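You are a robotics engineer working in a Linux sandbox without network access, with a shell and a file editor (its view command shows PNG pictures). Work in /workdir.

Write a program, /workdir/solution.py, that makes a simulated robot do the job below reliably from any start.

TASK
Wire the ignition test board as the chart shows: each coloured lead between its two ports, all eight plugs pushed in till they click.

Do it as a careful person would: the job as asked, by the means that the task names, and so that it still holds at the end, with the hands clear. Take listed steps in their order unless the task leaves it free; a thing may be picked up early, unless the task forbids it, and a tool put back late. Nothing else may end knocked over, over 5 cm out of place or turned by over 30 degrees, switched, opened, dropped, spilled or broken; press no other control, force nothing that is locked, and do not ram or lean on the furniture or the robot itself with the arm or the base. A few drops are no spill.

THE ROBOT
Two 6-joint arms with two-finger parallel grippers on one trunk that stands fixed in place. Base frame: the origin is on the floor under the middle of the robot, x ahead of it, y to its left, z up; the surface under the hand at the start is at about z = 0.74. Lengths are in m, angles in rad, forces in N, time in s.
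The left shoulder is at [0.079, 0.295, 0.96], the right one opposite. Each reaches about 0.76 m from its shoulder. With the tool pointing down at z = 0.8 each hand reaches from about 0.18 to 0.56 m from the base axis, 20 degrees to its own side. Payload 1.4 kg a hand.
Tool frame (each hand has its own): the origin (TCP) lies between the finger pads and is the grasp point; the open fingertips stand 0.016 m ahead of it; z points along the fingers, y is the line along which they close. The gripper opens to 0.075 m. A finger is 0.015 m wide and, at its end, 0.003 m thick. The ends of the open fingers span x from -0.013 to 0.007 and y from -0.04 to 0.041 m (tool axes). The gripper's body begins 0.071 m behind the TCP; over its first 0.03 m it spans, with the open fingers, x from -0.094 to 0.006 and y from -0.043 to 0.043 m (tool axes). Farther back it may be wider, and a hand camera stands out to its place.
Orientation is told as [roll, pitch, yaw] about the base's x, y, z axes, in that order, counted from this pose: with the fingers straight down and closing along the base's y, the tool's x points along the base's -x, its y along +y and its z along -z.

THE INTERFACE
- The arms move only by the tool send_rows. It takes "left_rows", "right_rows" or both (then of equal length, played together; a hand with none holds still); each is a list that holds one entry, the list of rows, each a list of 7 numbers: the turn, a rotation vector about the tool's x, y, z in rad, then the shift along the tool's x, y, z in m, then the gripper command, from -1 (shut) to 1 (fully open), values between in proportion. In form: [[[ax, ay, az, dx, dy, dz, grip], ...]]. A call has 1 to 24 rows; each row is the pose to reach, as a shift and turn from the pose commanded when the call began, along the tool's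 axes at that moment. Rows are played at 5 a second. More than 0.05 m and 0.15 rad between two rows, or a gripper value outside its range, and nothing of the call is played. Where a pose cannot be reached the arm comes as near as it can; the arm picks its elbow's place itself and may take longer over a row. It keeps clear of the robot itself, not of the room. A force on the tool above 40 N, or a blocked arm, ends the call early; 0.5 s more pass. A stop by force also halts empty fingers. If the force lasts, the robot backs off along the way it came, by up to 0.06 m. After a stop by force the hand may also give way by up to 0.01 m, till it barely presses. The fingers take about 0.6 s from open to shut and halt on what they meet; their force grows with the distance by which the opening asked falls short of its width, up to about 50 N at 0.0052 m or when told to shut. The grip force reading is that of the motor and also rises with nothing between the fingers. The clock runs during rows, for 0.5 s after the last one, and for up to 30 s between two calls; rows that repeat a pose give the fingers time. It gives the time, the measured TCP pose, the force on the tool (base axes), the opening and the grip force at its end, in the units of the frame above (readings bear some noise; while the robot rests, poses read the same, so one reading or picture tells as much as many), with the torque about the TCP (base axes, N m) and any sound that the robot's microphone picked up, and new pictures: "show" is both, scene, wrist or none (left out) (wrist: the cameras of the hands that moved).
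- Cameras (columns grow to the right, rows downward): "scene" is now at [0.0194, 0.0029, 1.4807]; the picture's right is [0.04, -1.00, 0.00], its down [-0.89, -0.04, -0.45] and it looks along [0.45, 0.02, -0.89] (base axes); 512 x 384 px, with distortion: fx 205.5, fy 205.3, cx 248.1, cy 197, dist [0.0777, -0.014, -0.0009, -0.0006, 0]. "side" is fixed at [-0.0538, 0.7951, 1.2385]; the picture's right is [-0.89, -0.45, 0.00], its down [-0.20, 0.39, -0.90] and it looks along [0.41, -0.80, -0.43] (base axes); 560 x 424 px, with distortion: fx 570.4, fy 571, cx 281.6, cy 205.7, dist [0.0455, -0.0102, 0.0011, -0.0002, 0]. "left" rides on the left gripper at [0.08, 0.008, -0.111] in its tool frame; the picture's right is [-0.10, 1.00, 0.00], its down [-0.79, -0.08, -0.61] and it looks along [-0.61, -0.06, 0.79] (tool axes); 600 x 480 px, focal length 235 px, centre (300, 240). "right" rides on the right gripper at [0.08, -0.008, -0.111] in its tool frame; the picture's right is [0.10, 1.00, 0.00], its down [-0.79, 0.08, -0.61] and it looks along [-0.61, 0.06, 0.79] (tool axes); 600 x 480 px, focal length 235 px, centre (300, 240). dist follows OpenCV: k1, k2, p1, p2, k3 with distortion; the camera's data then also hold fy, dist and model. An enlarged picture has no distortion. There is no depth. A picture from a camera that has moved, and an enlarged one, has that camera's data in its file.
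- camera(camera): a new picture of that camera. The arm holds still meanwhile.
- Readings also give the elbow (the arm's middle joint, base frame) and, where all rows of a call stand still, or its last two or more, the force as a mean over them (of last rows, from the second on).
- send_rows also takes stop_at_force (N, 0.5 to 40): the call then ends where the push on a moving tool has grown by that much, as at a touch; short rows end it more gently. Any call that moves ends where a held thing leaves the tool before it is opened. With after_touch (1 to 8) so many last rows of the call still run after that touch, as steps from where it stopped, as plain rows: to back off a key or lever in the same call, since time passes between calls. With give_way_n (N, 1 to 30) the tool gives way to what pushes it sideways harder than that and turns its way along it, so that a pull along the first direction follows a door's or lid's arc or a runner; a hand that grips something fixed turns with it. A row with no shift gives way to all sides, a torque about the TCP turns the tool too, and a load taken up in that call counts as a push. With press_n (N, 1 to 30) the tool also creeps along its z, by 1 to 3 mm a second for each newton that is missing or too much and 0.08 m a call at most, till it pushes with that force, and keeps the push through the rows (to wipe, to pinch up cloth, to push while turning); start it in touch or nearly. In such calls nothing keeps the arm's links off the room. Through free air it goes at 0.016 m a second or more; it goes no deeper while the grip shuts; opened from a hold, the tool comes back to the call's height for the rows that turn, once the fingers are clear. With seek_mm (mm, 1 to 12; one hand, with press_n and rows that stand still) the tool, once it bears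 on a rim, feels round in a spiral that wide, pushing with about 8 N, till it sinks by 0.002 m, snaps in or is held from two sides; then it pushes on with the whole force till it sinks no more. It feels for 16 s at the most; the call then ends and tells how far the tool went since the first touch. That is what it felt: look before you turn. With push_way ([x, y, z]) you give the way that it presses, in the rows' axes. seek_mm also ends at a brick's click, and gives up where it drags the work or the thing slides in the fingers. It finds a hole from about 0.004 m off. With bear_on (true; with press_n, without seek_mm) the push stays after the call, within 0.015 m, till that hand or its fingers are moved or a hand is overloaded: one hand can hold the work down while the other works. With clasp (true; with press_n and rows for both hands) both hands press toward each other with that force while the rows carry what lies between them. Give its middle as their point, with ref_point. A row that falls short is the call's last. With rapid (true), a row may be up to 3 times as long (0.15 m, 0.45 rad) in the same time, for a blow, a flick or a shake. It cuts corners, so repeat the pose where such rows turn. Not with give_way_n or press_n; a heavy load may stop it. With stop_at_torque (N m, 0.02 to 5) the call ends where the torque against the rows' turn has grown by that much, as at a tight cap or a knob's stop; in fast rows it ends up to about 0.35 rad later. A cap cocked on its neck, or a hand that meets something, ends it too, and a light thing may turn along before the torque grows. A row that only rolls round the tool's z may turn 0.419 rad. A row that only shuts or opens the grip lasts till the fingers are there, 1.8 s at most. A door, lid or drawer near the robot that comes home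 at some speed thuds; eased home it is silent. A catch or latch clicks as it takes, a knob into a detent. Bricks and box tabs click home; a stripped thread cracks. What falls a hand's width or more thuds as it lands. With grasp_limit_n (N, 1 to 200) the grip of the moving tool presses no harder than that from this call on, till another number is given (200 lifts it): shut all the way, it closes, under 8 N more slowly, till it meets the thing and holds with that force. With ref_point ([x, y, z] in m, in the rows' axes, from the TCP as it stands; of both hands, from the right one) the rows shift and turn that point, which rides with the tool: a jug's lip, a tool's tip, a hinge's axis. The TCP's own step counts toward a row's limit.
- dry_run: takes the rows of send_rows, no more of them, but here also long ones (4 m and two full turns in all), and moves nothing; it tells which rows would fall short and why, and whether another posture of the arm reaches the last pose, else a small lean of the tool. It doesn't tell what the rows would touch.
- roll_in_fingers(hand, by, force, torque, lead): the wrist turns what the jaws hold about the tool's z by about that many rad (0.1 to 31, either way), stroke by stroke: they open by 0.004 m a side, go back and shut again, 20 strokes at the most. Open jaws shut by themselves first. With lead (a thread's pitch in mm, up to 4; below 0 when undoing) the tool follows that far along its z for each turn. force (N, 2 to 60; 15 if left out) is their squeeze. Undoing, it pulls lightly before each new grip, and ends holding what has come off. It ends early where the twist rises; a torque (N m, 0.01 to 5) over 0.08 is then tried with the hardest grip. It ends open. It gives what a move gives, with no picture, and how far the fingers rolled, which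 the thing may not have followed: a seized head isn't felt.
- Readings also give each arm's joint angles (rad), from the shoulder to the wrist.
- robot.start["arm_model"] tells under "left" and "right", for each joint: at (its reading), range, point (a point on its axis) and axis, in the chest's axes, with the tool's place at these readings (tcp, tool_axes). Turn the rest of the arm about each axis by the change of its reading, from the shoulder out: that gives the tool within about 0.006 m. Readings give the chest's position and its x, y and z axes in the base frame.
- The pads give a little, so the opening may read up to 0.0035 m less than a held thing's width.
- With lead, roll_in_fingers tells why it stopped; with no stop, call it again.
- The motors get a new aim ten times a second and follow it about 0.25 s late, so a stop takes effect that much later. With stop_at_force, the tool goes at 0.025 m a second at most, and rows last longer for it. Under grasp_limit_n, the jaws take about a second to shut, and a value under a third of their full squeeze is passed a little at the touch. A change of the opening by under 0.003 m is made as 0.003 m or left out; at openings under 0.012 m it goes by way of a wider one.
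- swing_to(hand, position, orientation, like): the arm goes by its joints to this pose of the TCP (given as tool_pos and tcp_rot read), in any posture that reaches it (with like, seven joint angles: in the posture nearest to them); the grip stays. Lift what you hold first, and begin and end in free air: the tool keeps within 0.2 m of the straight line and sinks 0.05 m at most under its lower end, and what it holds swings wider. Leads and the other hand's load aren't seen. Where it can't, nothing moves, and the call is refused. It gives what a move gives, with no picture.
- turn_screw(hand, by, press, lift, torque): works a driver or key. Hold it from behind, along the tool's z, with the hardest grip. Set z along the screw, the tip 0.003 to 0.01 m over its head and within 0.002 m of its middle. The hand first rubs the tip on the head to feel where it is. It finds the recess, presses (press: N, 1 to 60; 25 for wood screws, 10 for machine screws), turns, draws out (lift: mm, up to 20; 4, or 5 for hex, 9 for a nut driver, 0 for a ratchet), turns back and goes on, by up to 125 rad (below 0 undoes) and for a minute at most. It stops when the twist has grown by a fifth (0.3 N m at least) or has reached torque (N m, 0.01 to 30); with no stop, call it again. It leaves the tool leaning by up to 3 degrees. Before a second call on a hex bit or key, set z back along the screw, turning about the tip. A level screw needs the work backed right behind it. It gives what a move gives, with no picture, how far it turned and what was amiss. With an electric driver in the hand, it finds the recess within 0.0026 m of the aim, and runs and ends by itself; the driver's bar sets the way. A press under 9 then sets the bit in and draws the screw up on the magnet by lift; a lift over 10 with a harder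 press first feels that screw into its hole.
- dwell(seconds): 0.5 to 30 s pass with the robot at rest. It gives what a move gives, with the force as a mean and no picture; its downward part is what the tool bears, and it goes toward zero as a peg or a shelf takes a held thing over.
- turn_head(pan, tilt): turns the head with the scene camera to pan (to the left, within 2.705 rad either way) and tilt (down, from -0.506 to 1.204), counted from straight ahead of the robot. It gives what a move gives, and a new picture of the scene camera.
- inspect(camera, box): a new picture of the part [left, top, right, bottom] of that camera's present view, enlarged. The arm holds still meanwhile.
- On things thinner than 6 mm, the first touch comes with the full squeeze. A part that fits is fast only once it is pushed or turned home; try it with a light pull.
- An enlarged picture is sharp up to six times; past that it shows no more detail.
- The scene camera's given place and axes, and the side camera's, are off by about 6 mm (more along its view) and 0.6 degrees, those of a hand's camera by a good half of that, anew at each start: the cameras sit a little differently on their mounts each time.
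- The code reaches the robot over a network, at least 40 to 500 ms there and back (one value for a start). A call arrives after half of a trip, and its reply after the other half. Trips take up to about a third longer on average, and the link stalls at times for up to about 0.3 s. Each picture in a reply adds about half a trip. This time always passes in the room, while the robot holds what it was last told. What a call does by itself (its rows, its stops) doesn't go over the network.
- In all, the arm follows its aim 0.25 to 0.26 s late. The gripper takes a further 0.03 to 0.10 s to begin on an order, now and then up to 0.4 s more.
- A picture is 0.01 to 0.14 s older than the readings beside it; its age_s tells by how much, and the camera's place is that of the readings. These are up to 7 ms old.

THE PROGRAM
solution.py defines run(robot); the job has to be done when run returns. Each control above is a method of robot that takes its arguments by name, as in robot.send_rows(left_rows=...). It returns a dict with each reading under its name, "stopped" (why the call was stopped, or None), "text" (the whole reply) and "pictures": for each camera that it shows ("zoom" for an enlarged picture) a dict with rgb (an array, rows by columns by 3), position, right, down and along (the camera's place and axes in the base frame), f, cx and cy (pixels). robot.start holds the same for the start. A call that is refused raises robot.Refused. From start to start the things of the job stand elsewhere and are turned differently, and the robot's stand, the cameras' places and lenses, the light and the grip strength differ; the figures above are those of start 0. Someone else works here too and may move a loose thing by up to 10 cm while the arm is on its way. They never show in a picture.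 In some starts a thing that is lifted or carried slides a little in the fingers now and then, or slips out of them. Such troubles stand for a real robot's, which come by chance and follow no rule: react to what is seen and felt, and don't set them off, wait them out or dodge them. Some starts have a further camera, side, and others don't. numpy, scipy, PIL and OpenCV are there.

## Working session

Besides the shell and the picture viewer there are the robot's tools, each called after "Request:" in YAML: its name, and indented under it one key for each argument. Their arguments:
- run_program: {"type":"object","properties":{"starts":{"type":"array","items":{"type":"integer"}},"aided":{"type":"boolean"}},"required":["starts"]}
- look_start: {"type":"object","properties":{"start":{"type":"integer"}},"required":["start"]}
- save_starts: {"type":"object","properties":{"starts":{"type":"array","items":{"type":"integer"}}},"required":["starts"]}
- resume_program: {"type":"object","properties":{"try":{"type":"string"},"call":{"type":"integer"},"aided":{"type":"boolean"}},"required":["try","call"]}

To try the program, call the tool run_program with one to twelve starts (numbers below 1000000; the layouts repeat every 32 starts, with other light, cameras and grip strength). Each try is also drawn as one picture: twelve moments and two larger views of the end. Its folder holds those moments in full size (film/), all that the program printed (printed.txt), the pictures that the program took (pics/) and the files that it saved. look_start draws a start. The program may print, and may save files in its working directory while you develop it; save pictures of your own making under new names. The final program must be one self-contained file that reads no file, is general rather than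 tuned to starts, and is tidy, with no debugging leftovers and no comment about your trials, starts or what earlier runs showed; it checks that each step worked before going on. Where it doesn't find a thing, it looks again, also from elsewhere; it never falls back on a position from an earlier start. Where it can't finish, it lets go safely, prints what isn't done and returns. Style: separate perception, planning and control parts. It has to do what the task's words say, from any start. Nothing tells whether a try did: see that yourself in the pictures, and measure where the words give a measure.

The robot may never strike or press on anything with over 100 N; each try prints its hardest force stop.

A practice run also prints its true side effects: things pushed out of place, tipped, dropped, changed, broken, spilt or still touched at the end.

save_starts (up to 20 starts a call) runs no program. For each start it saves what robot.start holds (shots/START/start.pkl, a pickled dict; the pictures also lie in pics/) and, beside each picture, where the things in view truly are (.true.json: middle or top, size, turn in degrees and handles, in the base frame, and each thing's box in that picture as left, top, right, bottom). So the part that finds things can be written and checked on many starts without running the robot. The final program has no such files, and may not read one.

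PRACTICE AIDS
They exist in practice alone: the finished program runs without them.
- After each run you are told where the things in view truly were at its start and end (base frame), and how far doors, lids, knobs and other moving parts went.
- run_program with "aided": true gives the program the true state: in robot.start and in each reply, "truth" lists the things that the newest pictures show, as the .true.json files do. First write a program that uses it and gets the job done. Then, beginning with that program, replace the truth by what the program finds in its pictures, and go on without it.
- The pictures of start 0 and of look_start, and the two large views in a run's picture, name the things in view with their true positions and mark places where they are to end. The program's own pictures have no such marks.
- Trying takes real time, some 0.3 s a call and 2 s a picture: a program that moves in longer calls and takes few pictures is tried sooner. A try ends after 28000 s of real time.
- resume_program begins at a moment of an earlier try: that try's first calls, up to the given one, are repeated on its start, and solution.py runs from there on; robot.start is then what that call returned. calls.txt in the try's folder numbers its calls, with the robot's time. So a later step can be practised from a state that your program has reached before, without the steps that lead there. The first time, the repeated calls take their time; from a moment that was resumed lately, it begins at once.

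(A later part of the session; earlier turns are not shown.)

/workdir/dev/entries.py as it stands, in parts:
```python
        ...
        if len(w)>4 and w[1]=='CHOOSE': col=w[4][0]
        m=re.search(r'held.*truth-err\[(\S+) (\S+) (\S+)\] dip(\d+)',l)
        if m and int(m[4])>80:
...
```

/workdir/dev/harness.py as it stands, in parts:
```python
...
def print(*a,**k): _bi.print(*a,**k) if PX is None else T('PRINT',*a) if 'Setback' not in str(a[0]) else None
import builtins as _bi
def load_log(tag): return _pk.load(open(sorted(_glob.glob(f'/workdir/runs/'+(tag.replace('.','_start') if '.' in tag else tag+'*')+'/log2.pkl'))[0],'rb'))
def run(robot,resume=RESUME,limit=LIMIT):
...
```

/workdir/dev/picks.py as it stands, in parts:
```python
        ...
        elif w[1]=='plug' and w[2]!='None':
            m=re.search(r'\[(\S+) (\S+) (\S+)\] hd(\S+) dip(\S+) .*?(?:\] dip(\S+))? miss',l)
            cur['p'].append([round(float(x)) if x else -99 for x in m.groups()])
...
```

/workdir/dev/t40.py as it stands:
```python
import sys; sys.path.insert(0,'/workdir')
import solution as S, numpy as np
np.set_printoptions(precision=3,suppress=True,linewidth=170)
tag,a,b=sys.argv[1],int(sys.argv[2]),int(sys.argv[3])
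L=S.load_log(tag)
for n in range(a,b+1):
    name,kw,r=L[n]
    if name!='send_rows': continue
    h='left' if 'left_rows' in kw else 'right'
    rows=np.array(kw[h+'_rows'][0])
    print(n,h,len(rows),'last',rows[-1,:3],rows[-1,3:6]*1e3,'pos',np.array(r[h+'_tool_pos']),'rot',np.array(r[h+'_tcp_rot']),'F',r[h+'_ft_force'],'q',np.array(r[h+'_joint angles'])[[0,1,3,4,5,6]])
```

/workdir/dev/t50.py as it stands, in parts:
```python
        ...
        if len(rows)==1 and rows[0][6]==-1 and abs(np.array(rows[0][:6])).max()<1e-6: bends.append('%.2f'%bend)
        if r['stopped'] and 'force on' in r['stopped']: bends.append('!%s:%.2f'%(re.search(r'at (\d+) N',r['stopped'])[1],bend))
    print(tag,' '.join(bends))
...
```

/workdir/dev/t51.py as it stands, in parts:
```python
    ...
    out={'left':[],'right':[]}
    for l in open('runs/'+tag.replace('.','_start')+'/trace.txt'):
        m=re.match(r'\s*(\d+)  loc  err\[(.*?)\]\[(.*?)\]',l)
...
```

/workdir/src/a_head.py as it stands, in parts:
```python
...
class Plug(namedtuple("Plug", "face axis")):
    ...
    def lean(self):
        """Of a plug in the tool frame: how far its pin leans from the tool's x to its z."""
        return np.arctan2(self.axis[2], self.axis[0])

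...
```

View /workdir/dev/out.png

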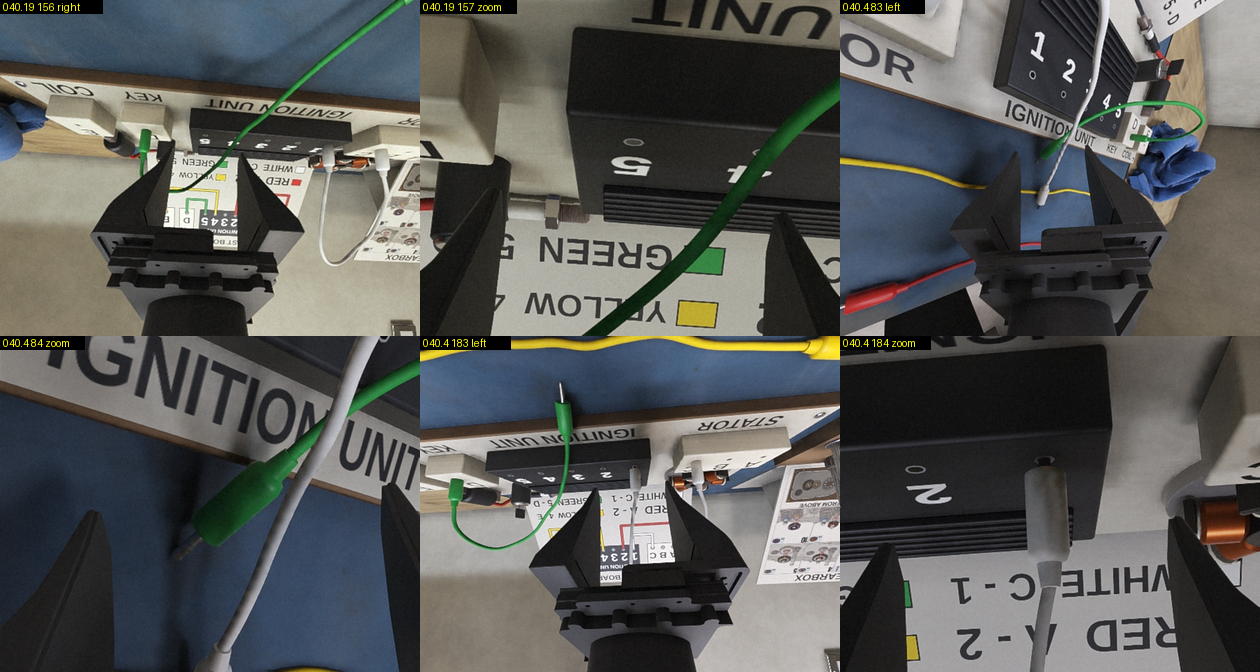

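```bash
cd /workdir; cat > dev/tr.py <<'E'
import sys,re,glob
# tr.py 040.9 [from [to]] | tr.py 040 (only troubled transfers)
arg=sys.argv[1]; lo=int(sys.argv[2]) if len(sys.argv)>2 else 0; hi=int(sys.argv[3]) if len(sys.argv)>3 else 10**9
for d in sorted(glob.glob('/workdir/runs/'+(arg.replace('.','_start') if '.' in arg else arg+'_*'))):
    rows=[]; cur=None; stage=''
    for l in open(d+'/trace.txt'):
        w=l.split()
        if len(w)<2 or not w[0].isdigit(): continue
        n=int(w[0])
        if w[1]=='CHOOSE':
            m=re.search(r'\[(\S+) (\S+) \S+\] hd(\S+) dip(\S+)',l); cur=[n,n,f"{w[3][0]}{w[4][0]}{w[5][0]} ({float(m[1]):.0f},{float(m[2]):.0f})h{m[3]}"]; rows.append(cur); stage='pick'; g=''; p=''
            continue
        if cur is None: continue
        cur[1]=n
        if w[1]=='replan': g=w[2][4:]+'/'+w[3][4:]
        elif w[1]=='plug' and w[2]!='None': p=re.search(r'hd(\S+) dip(\S+)',l); p=f'h{p[1]}d{p[2]}'
        elif w[1]=='closein':
            m=re.search(r'\[(\S+) (\S+) (\S+)\] lean(\S+)',l); cur.append(f"{g}:{p}"+('' if w[2]=='True' else '!(%.0f,%.0f,%.0f,L%s)'%(*map(float,m.groups()[:3]),m[4])))
        elif w[1]=='held':
            h='%.0f,%.0f,L%.0f'%(float(w[2][3:]),float(w[3][4:]),float(w[5][4:]))
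            if stage=='pick': cur.append(f'@{n}[{h}]'); stage=''
            elif stage=='pushed' and f>8: cur.append(f'[{h}]'); stage=''
        elif w[1]=='press': f=int(w[2]); cur.append(f'F{f}'+('s' if w[3]!='slant0.0' else '')); stage='push'
        elif w[1]=='cannot': cur.append('no'+w[2])
        elif w[1]=='loc' and stage=='push' and 'tip' in l:
            m=re.search(r'tip\[(\S+) (\S+) (\S+)\] tilt\[(\S+) (\S+)\]',l); v=list(map(float,m.groups())); cur[-1]+='>%.0f'%-v[2]+('t%.0f'%(v[3]**2+v[4]**2)**.5 if v[3]**2+v[4]**2>6 else '')+('x%.0f'%(v[0]**2+v[1]**2)**.5 if v[0]**2+v[1]**2>9 else ''); stage='pushed'
        elif w[1]=='TXT': cur.append('*' if 'snap' in l and 'stopped' not in l and 'reach' not in l else f'{n}:'+('slip' if 'left the tool' in l else 'F'+re.search(r'at (\d+) N',l)[1]+'!' if 'passed its limit' in l else 'body' if 'body' in l else 'blocked' if 'blocked' in l else 'short' if 'reach' in l else l.split('TXT')[1].strip()[:40]))
        elif w[1]=='SETBACK' and 'stopped' not in l: cur.append('SB:'+'_'.join(w[2:][-4:]))
        elif w[1]=='REST': cur.append('REST(%.0f,%.0f)'%tuple(map(float,re.search(r'\[(\S+) (\S+)',l).groups())))
        elif w[1]=='NOLOC': cur.append('noloc')
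        elif w[1]=='PRINT' and 'All' not in l: cur.append('P:'+'_'.join(w[2:6]))
    for r in rows:
        s=' '.join(r[2:])
        if lo<=r[0]<=hi and ('.' in arg or r[1]-r[0]>55 or 'SB' in s or '*' not in s and 'REST' not in s or 'F24' in s): print(d.split('start')[1],r[0],s[:420])
E
python3 dev/tr.py 040.9;  python3 dev/tr.py 040.8
```

```text
9 12 lwC (-151,196)h81 33/-0:h81d-0 @28[14,3,L35] F8>8 F18>10 [13,2,L31] * F24>14t4x4
9 56 lw1 (-91,5)h-147 29/12:h-144d18 @70[13,7,L32] noloc F8>15x7 F8>10 F18>18x6 [13,5,L30] F0>-30 F8 noloc>5t4x6 F8>12x7 F8>12 F18>14x3 [13,5,L30] P:Port_1_has_lost
9 177 lw1 (-91,86)h165 15/-0:h164d18 @190[12,9,L17] REST(-185,13)
9 198 lw1 (-134,44)h-172 33/6:h-172d18 @210[11,7,L32] F8 noloc>6x7 noloc F8 noloc>7t3x8 F8>11t2x4 F18>16t3x6 [11,4,L31] F0>-32 F8>13t3x6 F8>13t3x8 F8 noloc>2t3x9 F8 noloc>8t4x8 F8>13x8 F8>14 P:Port_1_has_lost
9 375 rw1 (-59,68)h168 25/-20:h165d31 @387[12,4,L23] F8>8 * F18>14t3
9 411 rgD (-86,-162)h-98 33/6:h-93d0 @425[12,5,L32] F8>5 F18>9 [11,3,L23] F24>9t6x4 [11,3,L21] F0>-32 F8>1 F8>5 F18>9 [12,3,L29] F24>10 [12,3,L29] F28>11 [12,3,L28]
9 507 rgD (-0,-145)h-180 47/-180:h-178d76!(1,-2,-2,L19) 47/-1:h-6d86 @529[11,6,L60] 531:F40! F18>14t6
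9 537 rg5 (-66,13)h170 25/-12:h166d29 @551[11,7,L24] F8>7 * F18>14
9 575 ryE (-147,-240)h-89 33/0:h-90d-1 @587[12,6,L34] F8>1 F8>1 F8>4x3 F18>11 [12,4,L30] * F24>14
9 648 ry4 (-127,25)h145 5/0:h145d0 @662[11,5,L6] REST(-182,30)
9 670 ry4 (-181,29)h133 33/0:h133d-1 @684[10,6,L33] F8>8 * F18>15t4
9 709 lrA (-206,234)h93 33/0:h93d-0!(1,-2,5,L38) 33/-0:h93d1!(1,-1,10,L41) 33/0:h93d-1!(2,-1,6,L38) SB:round_the_red_plug
9 756 rr2 (-187,-154)h-85 33/0:h-87d-0 @768[11,5,L33] F8>4 * F18>14
9 792 lrA (-204,250)h156 noloc 800:['the left forearm leant on something, u 802:['the left forearm leant on something, u 804:['the left forearm leant on something, u 806:['the left forearm leant on something, u 808:['the left forearm leant on something, u 33/-0:h160d0!(-0,1,32,L40) 810:['the left forearm leant on something, u 811:['hardest press of base, trunk or arm so noloc 814:['hardest press of base, trunk or arm so 81
9 825 lrA (-200,251)h160 826:['hardest press of base, trunk or arm so noloc 829:['the left forearm leant on something, u 831:['the left forearm leant on something, u 833:['hardest press of base, trunk or arm so 835:['hardest press of base, trunk or arm so 837:['the left forearm leant on something, u 839:['the left forearm leant on something, u 841:['the left forearm leant on something, u 33/0:h160d1!(4,1,6,L34) 843:['the l
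9 862 lrA (-197,251)h160 863:['hardest press of base, trunk or arm so noloc 866:['hardest press of base, trunk or arm so 868:['hardest press of base, trunk or arm so 870:['hardest press of base, trunk or arm so 872:['the left forearm leant on something, u 874:['the left forearm leant on something, u 876:['the left forearm leant on something, u 33/0:h161d0!(9,-0,12,L34) 878:['the left forearm leant on something, u 879:['har
9 895 lrA (-196,251)h161 896:['hardest press of base, trunk or arm so noloc 899:['hardest press of base, trunk or arm so 901:['hardest press of base, trunk or arm so 903:['the left forearm leant on something, u 905:['the left forearm leant on something, u 907:['the left forearm leant on something, u 909:['the left forearm leant on something, u 911:['the left forearm leant on something, u 913:['the left forearm leant on som
9 948 lrA (-190,251)h160 949:['hardest press of base, trunk or arm so noloc 952:['the left forearm leant on something, u 954:['the left forearm leant on something, u 956:['hardest press of base, trunk or arm so 958:['hardest press of base, trunk or arm so 960:['the left forearm leant on something, u 962:['the left forearm leant on something, u 964:blocked 965:['the left forearm leant on something, u
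9 967 lrA (-188,251)h164 968:['hardest press of base, trunk or arm so 971:['hardest press of base, trunk or arm so 973:['hardest press of base, trunk or arm so 975:['hardest press of base, trunk or arm so 977:['hardest press of base, trunk or arm so 979:['hardest press of base, trunk or arm so 33/-0:h164d-1 981:['hardest press of base, trunk or arm so 982:['hardest press of base, trunk or arm so @983[14,3,L34] 985:['hardes
9 1001 lrA (-176,247)h170 1002:['hardest press of base, trunk or arm so 1005:['hardest press of base, trunk or arm so 1007:['hardest press of base, trunk or arm so 1009:['hardest press of base, trunk or arm so 1011:['hardest press of base, trunk or arm so 1013:['hardest press of base, trunk or arm so 29/-0:h170d-0 1015:['hardest press of base, trunk or arm so 1016:['hardest press of base, trunk or arm so @1017[16,3,L33] 101
9 1035 rrA (-204,214)h174 1036:['hardest press of base, trunk or arm so 1037:['hardest press of base, trunk or arm so 1040:['hardest press of base, trunk or arm so 1042:['hardest press of base, trunk or arm so 1044:['hardest press of base, trunk or arm so 1046:['hardest press of base, trunk or arm so 1048:['hardest press of base, trunk or arm so -8/-12:h174d-1 1050:['hardest press of base, trunk or arm so 1051:['hardest pre
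9 1061 lwC (-85,149)h96 1062:['hardest press of base, trunk or arm so 1065:['hardest press of base, trunk or arm so 1068:['hardest press of base, trunk or arm so 1070:['hardest press of base, trunk or arm so 1072:['hardest press of base, trunk or arm so 1074:['hardest press of base, trunk or arm so 1076:['hardest press of base, trunk or arm so 1078:['hardest press of base, trunk or arm so 33/-20:h124d12 1080:['hardest press
9 1100 lwC (-142,166)h-179 1101:['hardest press of base, trunk or arm so 1104:['hardest press of base, trunk or arm so 1106:['hardest press of base, trunk or arm so 1108:['hardest press of base, trunk or arm so 1110:['hardest press of base, trunk or arm so 25/-0:h-178d7 1112:['hardest press of base, trunk or arm so 1113:['hardest press of base, trunk or arm so @1114[14,7,L30] 1116:['hardest press of base, trunk or arm so no
9 1132 rrA (-161,-137)h-102 1133:['hardest press of base, trunk or arm so 1136:['hardest press of base, trunk or arm so 1138:['hardest press of base, trunk or arm so 1140:['hardest press of base, trunk or arm so 29/0:h-105d1 1142:['hardest press of base, trunk or arm so 1143:['hardest press of base, trunk or arm so @1144[11,6,L34] 1146:['hardest press of base, trunk or arm so 1149:['hardest press of base, trunk or arm so 11
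9 1209 lwC (-120,178)h173 1210:['hardest press of base, trunk or arm so 1213:['hardest press of base, trunk or arm so 1215:['hardest press of base, trunk or arm so 1217:['hardest press of base, trunk or arm so 5/-0:h175d7 1219:['hardest press of base, trunk or arm so 1220:['hardest press of base, trunk or arm so @1221[14,7,L9] REST(-171,231) 1222:['hardest press of base, trunk or arm so noloc 1224:['hardest press of base, t
9 1229 lwC (-124,200)h165 1230:['hardest press of base, trunk or arm so 1233:['hardest press of base, trunk or arm so 1235:['hardest press of base, trunk or arm so 1237:['hardest press of base, trunk or arm so 5/-0:h168d5 1239:['hardest press of base, trunk or arm so 1240:['hardest press of base, trunk or arm so @1241[14,6,L8] REST(-154,248) 1242:['hardest press of base, trunk or arm so noloc 1244:['hardest press of base, t
9 1249 lwC (-115,200)h157 1250:['hardest press of base, trunk or arm so 1253:['hardest press of base, trunk or arm so 1255:['hardest press of base, trunk or arm so 1257:['hardest press of base, trunk or arm so 1259:['hardest press of base, trunk or arm so 1261:['hardest press of base, trunk or arm so 25/-12:h161d5!(9,1,8,L24) 1263:['hardest press of base, trunk or arm so 1264:['hardest press of base, trunk or arm so 1267:['
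9 1285 rwC (-108,200)h154 1286:['hardest press of base, trunk or arm so 1289:['hardest press of base, trunk or arm so 1291:['hardest press of base, trunk or arm so 1293:['hardest press of base, trunk or arm so 1295:['hardest press of base, trunk or arm so 1297:['hardest press of base, trunk or arm so 5/-30:h159d5 1299:['hardest press of base, trunk or arm so 1300:['hardest press of base, trunk or arm so @1301[12,2,L5] REST(
9 1309 rwC (-177,-46)h-101 1310:['hardest press of base, trunk or arm so 1313:['hardest press of base, trunk or arm so 1315:['hardest press of base, trunk or arm so 1317:['hardest press of base, trunk or arm so 1319:['hardest press of base, trunk or arm so 1321:['hardest press of base, trunk or arm so 1323:['hardest press of base, trunk or arm so 25/6:h-110d-6!(-1,-1,2,L20) 1325:['hardest press of base, trunk or arm so 1326
9 1485 lwC (-175,-20)h-100 1486:['hardest press of base, trunk or arm so 1489:['hardest press of base, trunk or arm so 1492:['hardest press of base, trunk or arm so 1494:['hardest press of base, trunk or arm so 1496:['hardest press of base, trunk or arm so 1498:['hardest press of base, trunk or arm so 1500:['hardest press of base, trunk or arm so 33/-0:h-114d4 1502:['hardest press of base, trunk or arm so 1503:['hardest pre
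8 12 rgD (-102,-198)h-92 33/-0:h-92d-0 @25[12,6,L35] no24 no24 F8>3t3 F8>4 F18>10t3 [12,4,L30] no24 * F24s>15t4
8 79 rg5 (-88,19)h159 25/-6:h158d21 @93[17,12,L28] F8>2t2 F8>5t3 F18>9t3 [17,10,L27] F24>10t3 [17,10,L26] F28>11t4 [17,10,L27]
8 157 rg5 (0,-76)h-180 47/174:h-167d86 @173[12,7,L42] * F18>15t4
8 181 lwC (-212,153)h102 33/6:h103d1!(-1,2,12,L40) 33/6:h103d1!(-7,-1,37,L54) 33/6:h103d1!(-3,2,23,L46) SB:round_the_white_plug
8 226 ryE (-160,-216)h-94 33/-0:h-95d-1!(1,1,6,L39) 33/0:h-94d-1!(-1,0,7,L40) 33/0:h-95d-1!(2,1,8,L40) SB:round_the_yellow_plug
8 271 lwC (-211,152)h100 33/6:h101d1!(-9,-5,39,L55) 33/6:h100d1!(0,-1,8,L39) 33/6:h101d2!(-7,-2,31,L52) SB:round_the_white_plug
8 317 rw1 (-192,-154)h-91 33/-0:h-91d-3!(1,2,13,L39) 333:body
8 336 ly4 (-139,170)h90 33/-0:h91d-0 @349[12,5,L36] F8>1 F8>4 F18>10t3 [12,2,L32] * F24>15t4
8 407 ryE (-149,-260)h-169 15/0:h-169d-5 @419[11,4,L17] REST(-143,-198)
8 427 ryE (-153,-207)h173 33/0:h175d3!(2,-2,8,L37) 33/0:h176d-0!(-7,2,31,L43) SB:lies_out_of_reach
8 458 ryE (-159,-210)h176 29/-0:h176d0!(-0,0,6,L33) 29/-0:h176d1!(-1,1,19,L39) 29/0:h176d0 @498[14,5,L31] no24 no24 no24 F8>3 F18>9 [14,3,L30] no24 * F24s>15
8 528 lwC (-211,152)h100 33/6:h101d2!(-5,-1,28,L50) 33/6:h100d0!(-2,-0,11,L41) 33/6:h100d1!(-3,1,26,L48) SB:round_the_white_plug
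8 573 rw1 (-192,-154)h-90 33/-0:h-91d-1!(2,3,9,L39) 589:body 590:body
8 594 lrA (-159,213)h78 33/6:h78d2!(-1,0,7,L39) 33/6:h78d1 @627[14,4,L37] no24 no24 no24 no24 no24 no18 no18 no18 F8>4 F18>9t5 [13,3,L35] F24>10t5 [14,3,L36] no28 F28s>10t4 [14,3,L36]
8 668 lrA (-0,223)h-180 47/-12:h126d89 @684[8,6,L48] F18>11t3 [8,5,L48] * F24>15t4
8 696 lr2 (-142,-21)h-139 25/6:h-139d-4 @708[12,4,L23] F8>4 F18>10 [12,2,L25] * F24>14t3
8 742 rw1 (-184,-145)h-99 33/-0:h-99d-2 @756[14,6,L37] F8>5 F18>10 [13,4,L33] * F24>14t4
8 786 lwC (-83,197)h-176 25/-0:h-178d14!(2,-13,29,L34) 15/0:h-179d12!(1,-1,15,L19) 832:F41!
8 835 rwC (-84,202)h-178 SB:of_the_white_plug 847:blocked
8 850 lwC (-84,206)h-179 868:F40!
8 871 lwC (-85,208)h178 29/-0:h175d18!(-13,1,38,L49) 907:F41!
8 910 lwC (-82,220)h171 926:F40!
8 929 rwC (-81,224)h169 SB:of_the_white_plug
8 938 rwC (-81,224)h168 SB:of_the_white_plug 944:short
8 949 lwC (-81,224)h169 15/0:h168d16 @967[13,5,L14] REST(-155,247) noloc
8 975 lwC (-140,246)h151 29/-20:h153d10 @987[13,5,L27] F8>10 * F18>13t3x4
```

```bash
cd /workdir; sed -i "s/elif w\[1\]=='TXT': cur.append(/elif w[1]=='TXT' and l.count(\"', '\")+l.count('\", ')==0 and 'TXT [\\\\'hardest' in l: pass\n        elif w[1]=='TXT': cur.append('LEANT' if 'leant' in l else /" dev/tr.py; for s in runs/040_start*; do echo $s $(grep -c leant $s/trace.txt) $(grep -o "hardest press[^']*" $s/trace.txt | tail -1); done; grep -m2 leant runs/040_start9/trace.txt | cut -c1-400; sed -n '/^181 CHOOSE/,/^20[0-9] /p' runs/040_start8/trace.txt | cut -c1-140; python3 dev/t40.py 040.8 184 196 | cut -c1-200
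```

```text
runs/040_start12 0
runs/040_start19 0
runs/040_start2 0
runs/040_start23 0
runs/040_start25 0
runs/040_start3 0
runs/040_start4 0
runs/040_start5 0
runs/040_start6 0
runs/040_start7 1
runs/040_start8 0
runs/040_start9 60 hardest press of base, trunk or arm so far: 49 N
800 TXT ['the left forearm leant on something, up to 4 N']
802 TXT ['the left forearm leant on something, up to 8 N']
181 CHOOSE t=198 left white C 2.65 [-211.7 153.0 -36.8] hd102 dip0 truth-err[0.5 0.7 -2.9] dip0 lean33 roll6 c1.2 crowd [0.0, 1.0, 0.9, 0.0,
183  loc  err[3.6 3.7 6.8][2.4 -0.0 3.2]
184  plug [-212.4 152.2 -33.8] hd102 dip0 sh0.86 truth-err[-0.2 -0.1 0.2] dip0 miss [-4.7 -2.0 -60.7]
184  replan lean33 roll6 c1.2
186  plug [-212.1 152.3 -33.4] hd103 dip1 sh0.88 truth-err[0.1 0.0 0.5] dip0 miss [2.1 0.5 -22.7]
188  plug [-212.5 152.6 -34.1] hd103 dip1 sh0.88 truth-err[-0.3 0.3 -0.1] dip0 miss [-2.2 2.2 -10.9]
190  plug [-213.2 153.1 -34.6] hd102 dip-0 sh0.87 truth-err[-1.0 0.8 -0.6] dip0 miss [-0.6 1.5 -6.2]
192  plug [-213.1 153.6 -35.1] hd103 dip1 sh0.87 truth-err[-1.0 1.3 -1.3] dip0 miss [-0.6 1.6 -8.2]
194  plug [-213.2 153.5 -36.1] hd103 dip1 sh0.89 truth-err[-1.0 1.2 -2.1] dip0 miss [-0.8 1.8 -11.5]
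194  closein False open26 [-0.8 1.8 11.5] lean40
195  replan lean33 roll6 c1.2
197  loc  err[3.2 3.7 6.6][2.3 0.1 3.0]
198  plug [-212.4 152.2 -33.3] hd102 dip1 sh0.83 truth-err[-0.2 -0.1 0.6] dip0 miss [-0.2 2.4 -53.4]
198  replan lean33 roll6 c1.1
200  plug [-213.5 152.9 -34.2] hd102 dip0 sh0.91 truth-err[-1.3 0.7 -0.2] dip0 miss [-2.6 -0.2 -21.1]
185 left 5 last [-0.024 -0.041  0.061] [-25.418  -3.811  27.099] pos [0.222 0.192 0.776] rot [-0.128  0.518 -1.484] F [-1.2, 2.2, 0.9] q [ 0.86   0.672  2.079  0.892  1.754 -0.541]
187 left 4 last [0.023 0.04  0.01 ] [-6.175  0.597 13.084] pos [0.219 0.194 0.764] rot [-0.166  0.555 -1.505] F [0.4, 1.3, 1.1] q [ 0.862  0.747  2.053  0.894  1.751 -0.543]
189 left 1 last [0.014 0.028 0.01 ] [-8.187  1.553 10.153] pos [0.22  0.193 0.758] rot [-0.192  0.593 -1.522] F [-2.1, 0.9, 6.9] q [ 0.867  0.81   2.002  0.927  1.756 -0.538]
191 left 1 last [0.    0.001 0.   ] [-7.137  3.833  2.324] pos [0.22  0.192 0.759] rot [-0.208  0.614 -1.534] F [-1.7, 0.9, 9.9] q [ 0.869  0.827  1.977  0.956  1.756 -0.538]
193 left 1 last [-0.002  0.     0.003] [-6.903  2.968  1.915] pos [0.221 0.192 0.762] rot [-0.223  0.635 -1.543] F [-3.4, 1.5, 14.5] q [ 0.867  0.845  1.951  0.99   1.759 -0.538]
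195 left 3 last [0.028 0.052 0.003] [ 42.996 -11.084 -42.635] pos [0.223 0.194 0.794] rot [-0.229  0.632 -1.548] F [-0.1, -1.0, -0.9] q [ 0.86   0.744  1.963  1.077  1.763 -0.548]
196 left 5 last [-0.059 -0.124 -0.036] [ 7.817 -2.153 -5.531] pos [0.224 0.196 0.807] rot [-0.126  0.52  -1.478] F [0.2, -0.7, 0.4] q [ 0.848  0.574  2.079  0.99   1.761 -0.548]
```

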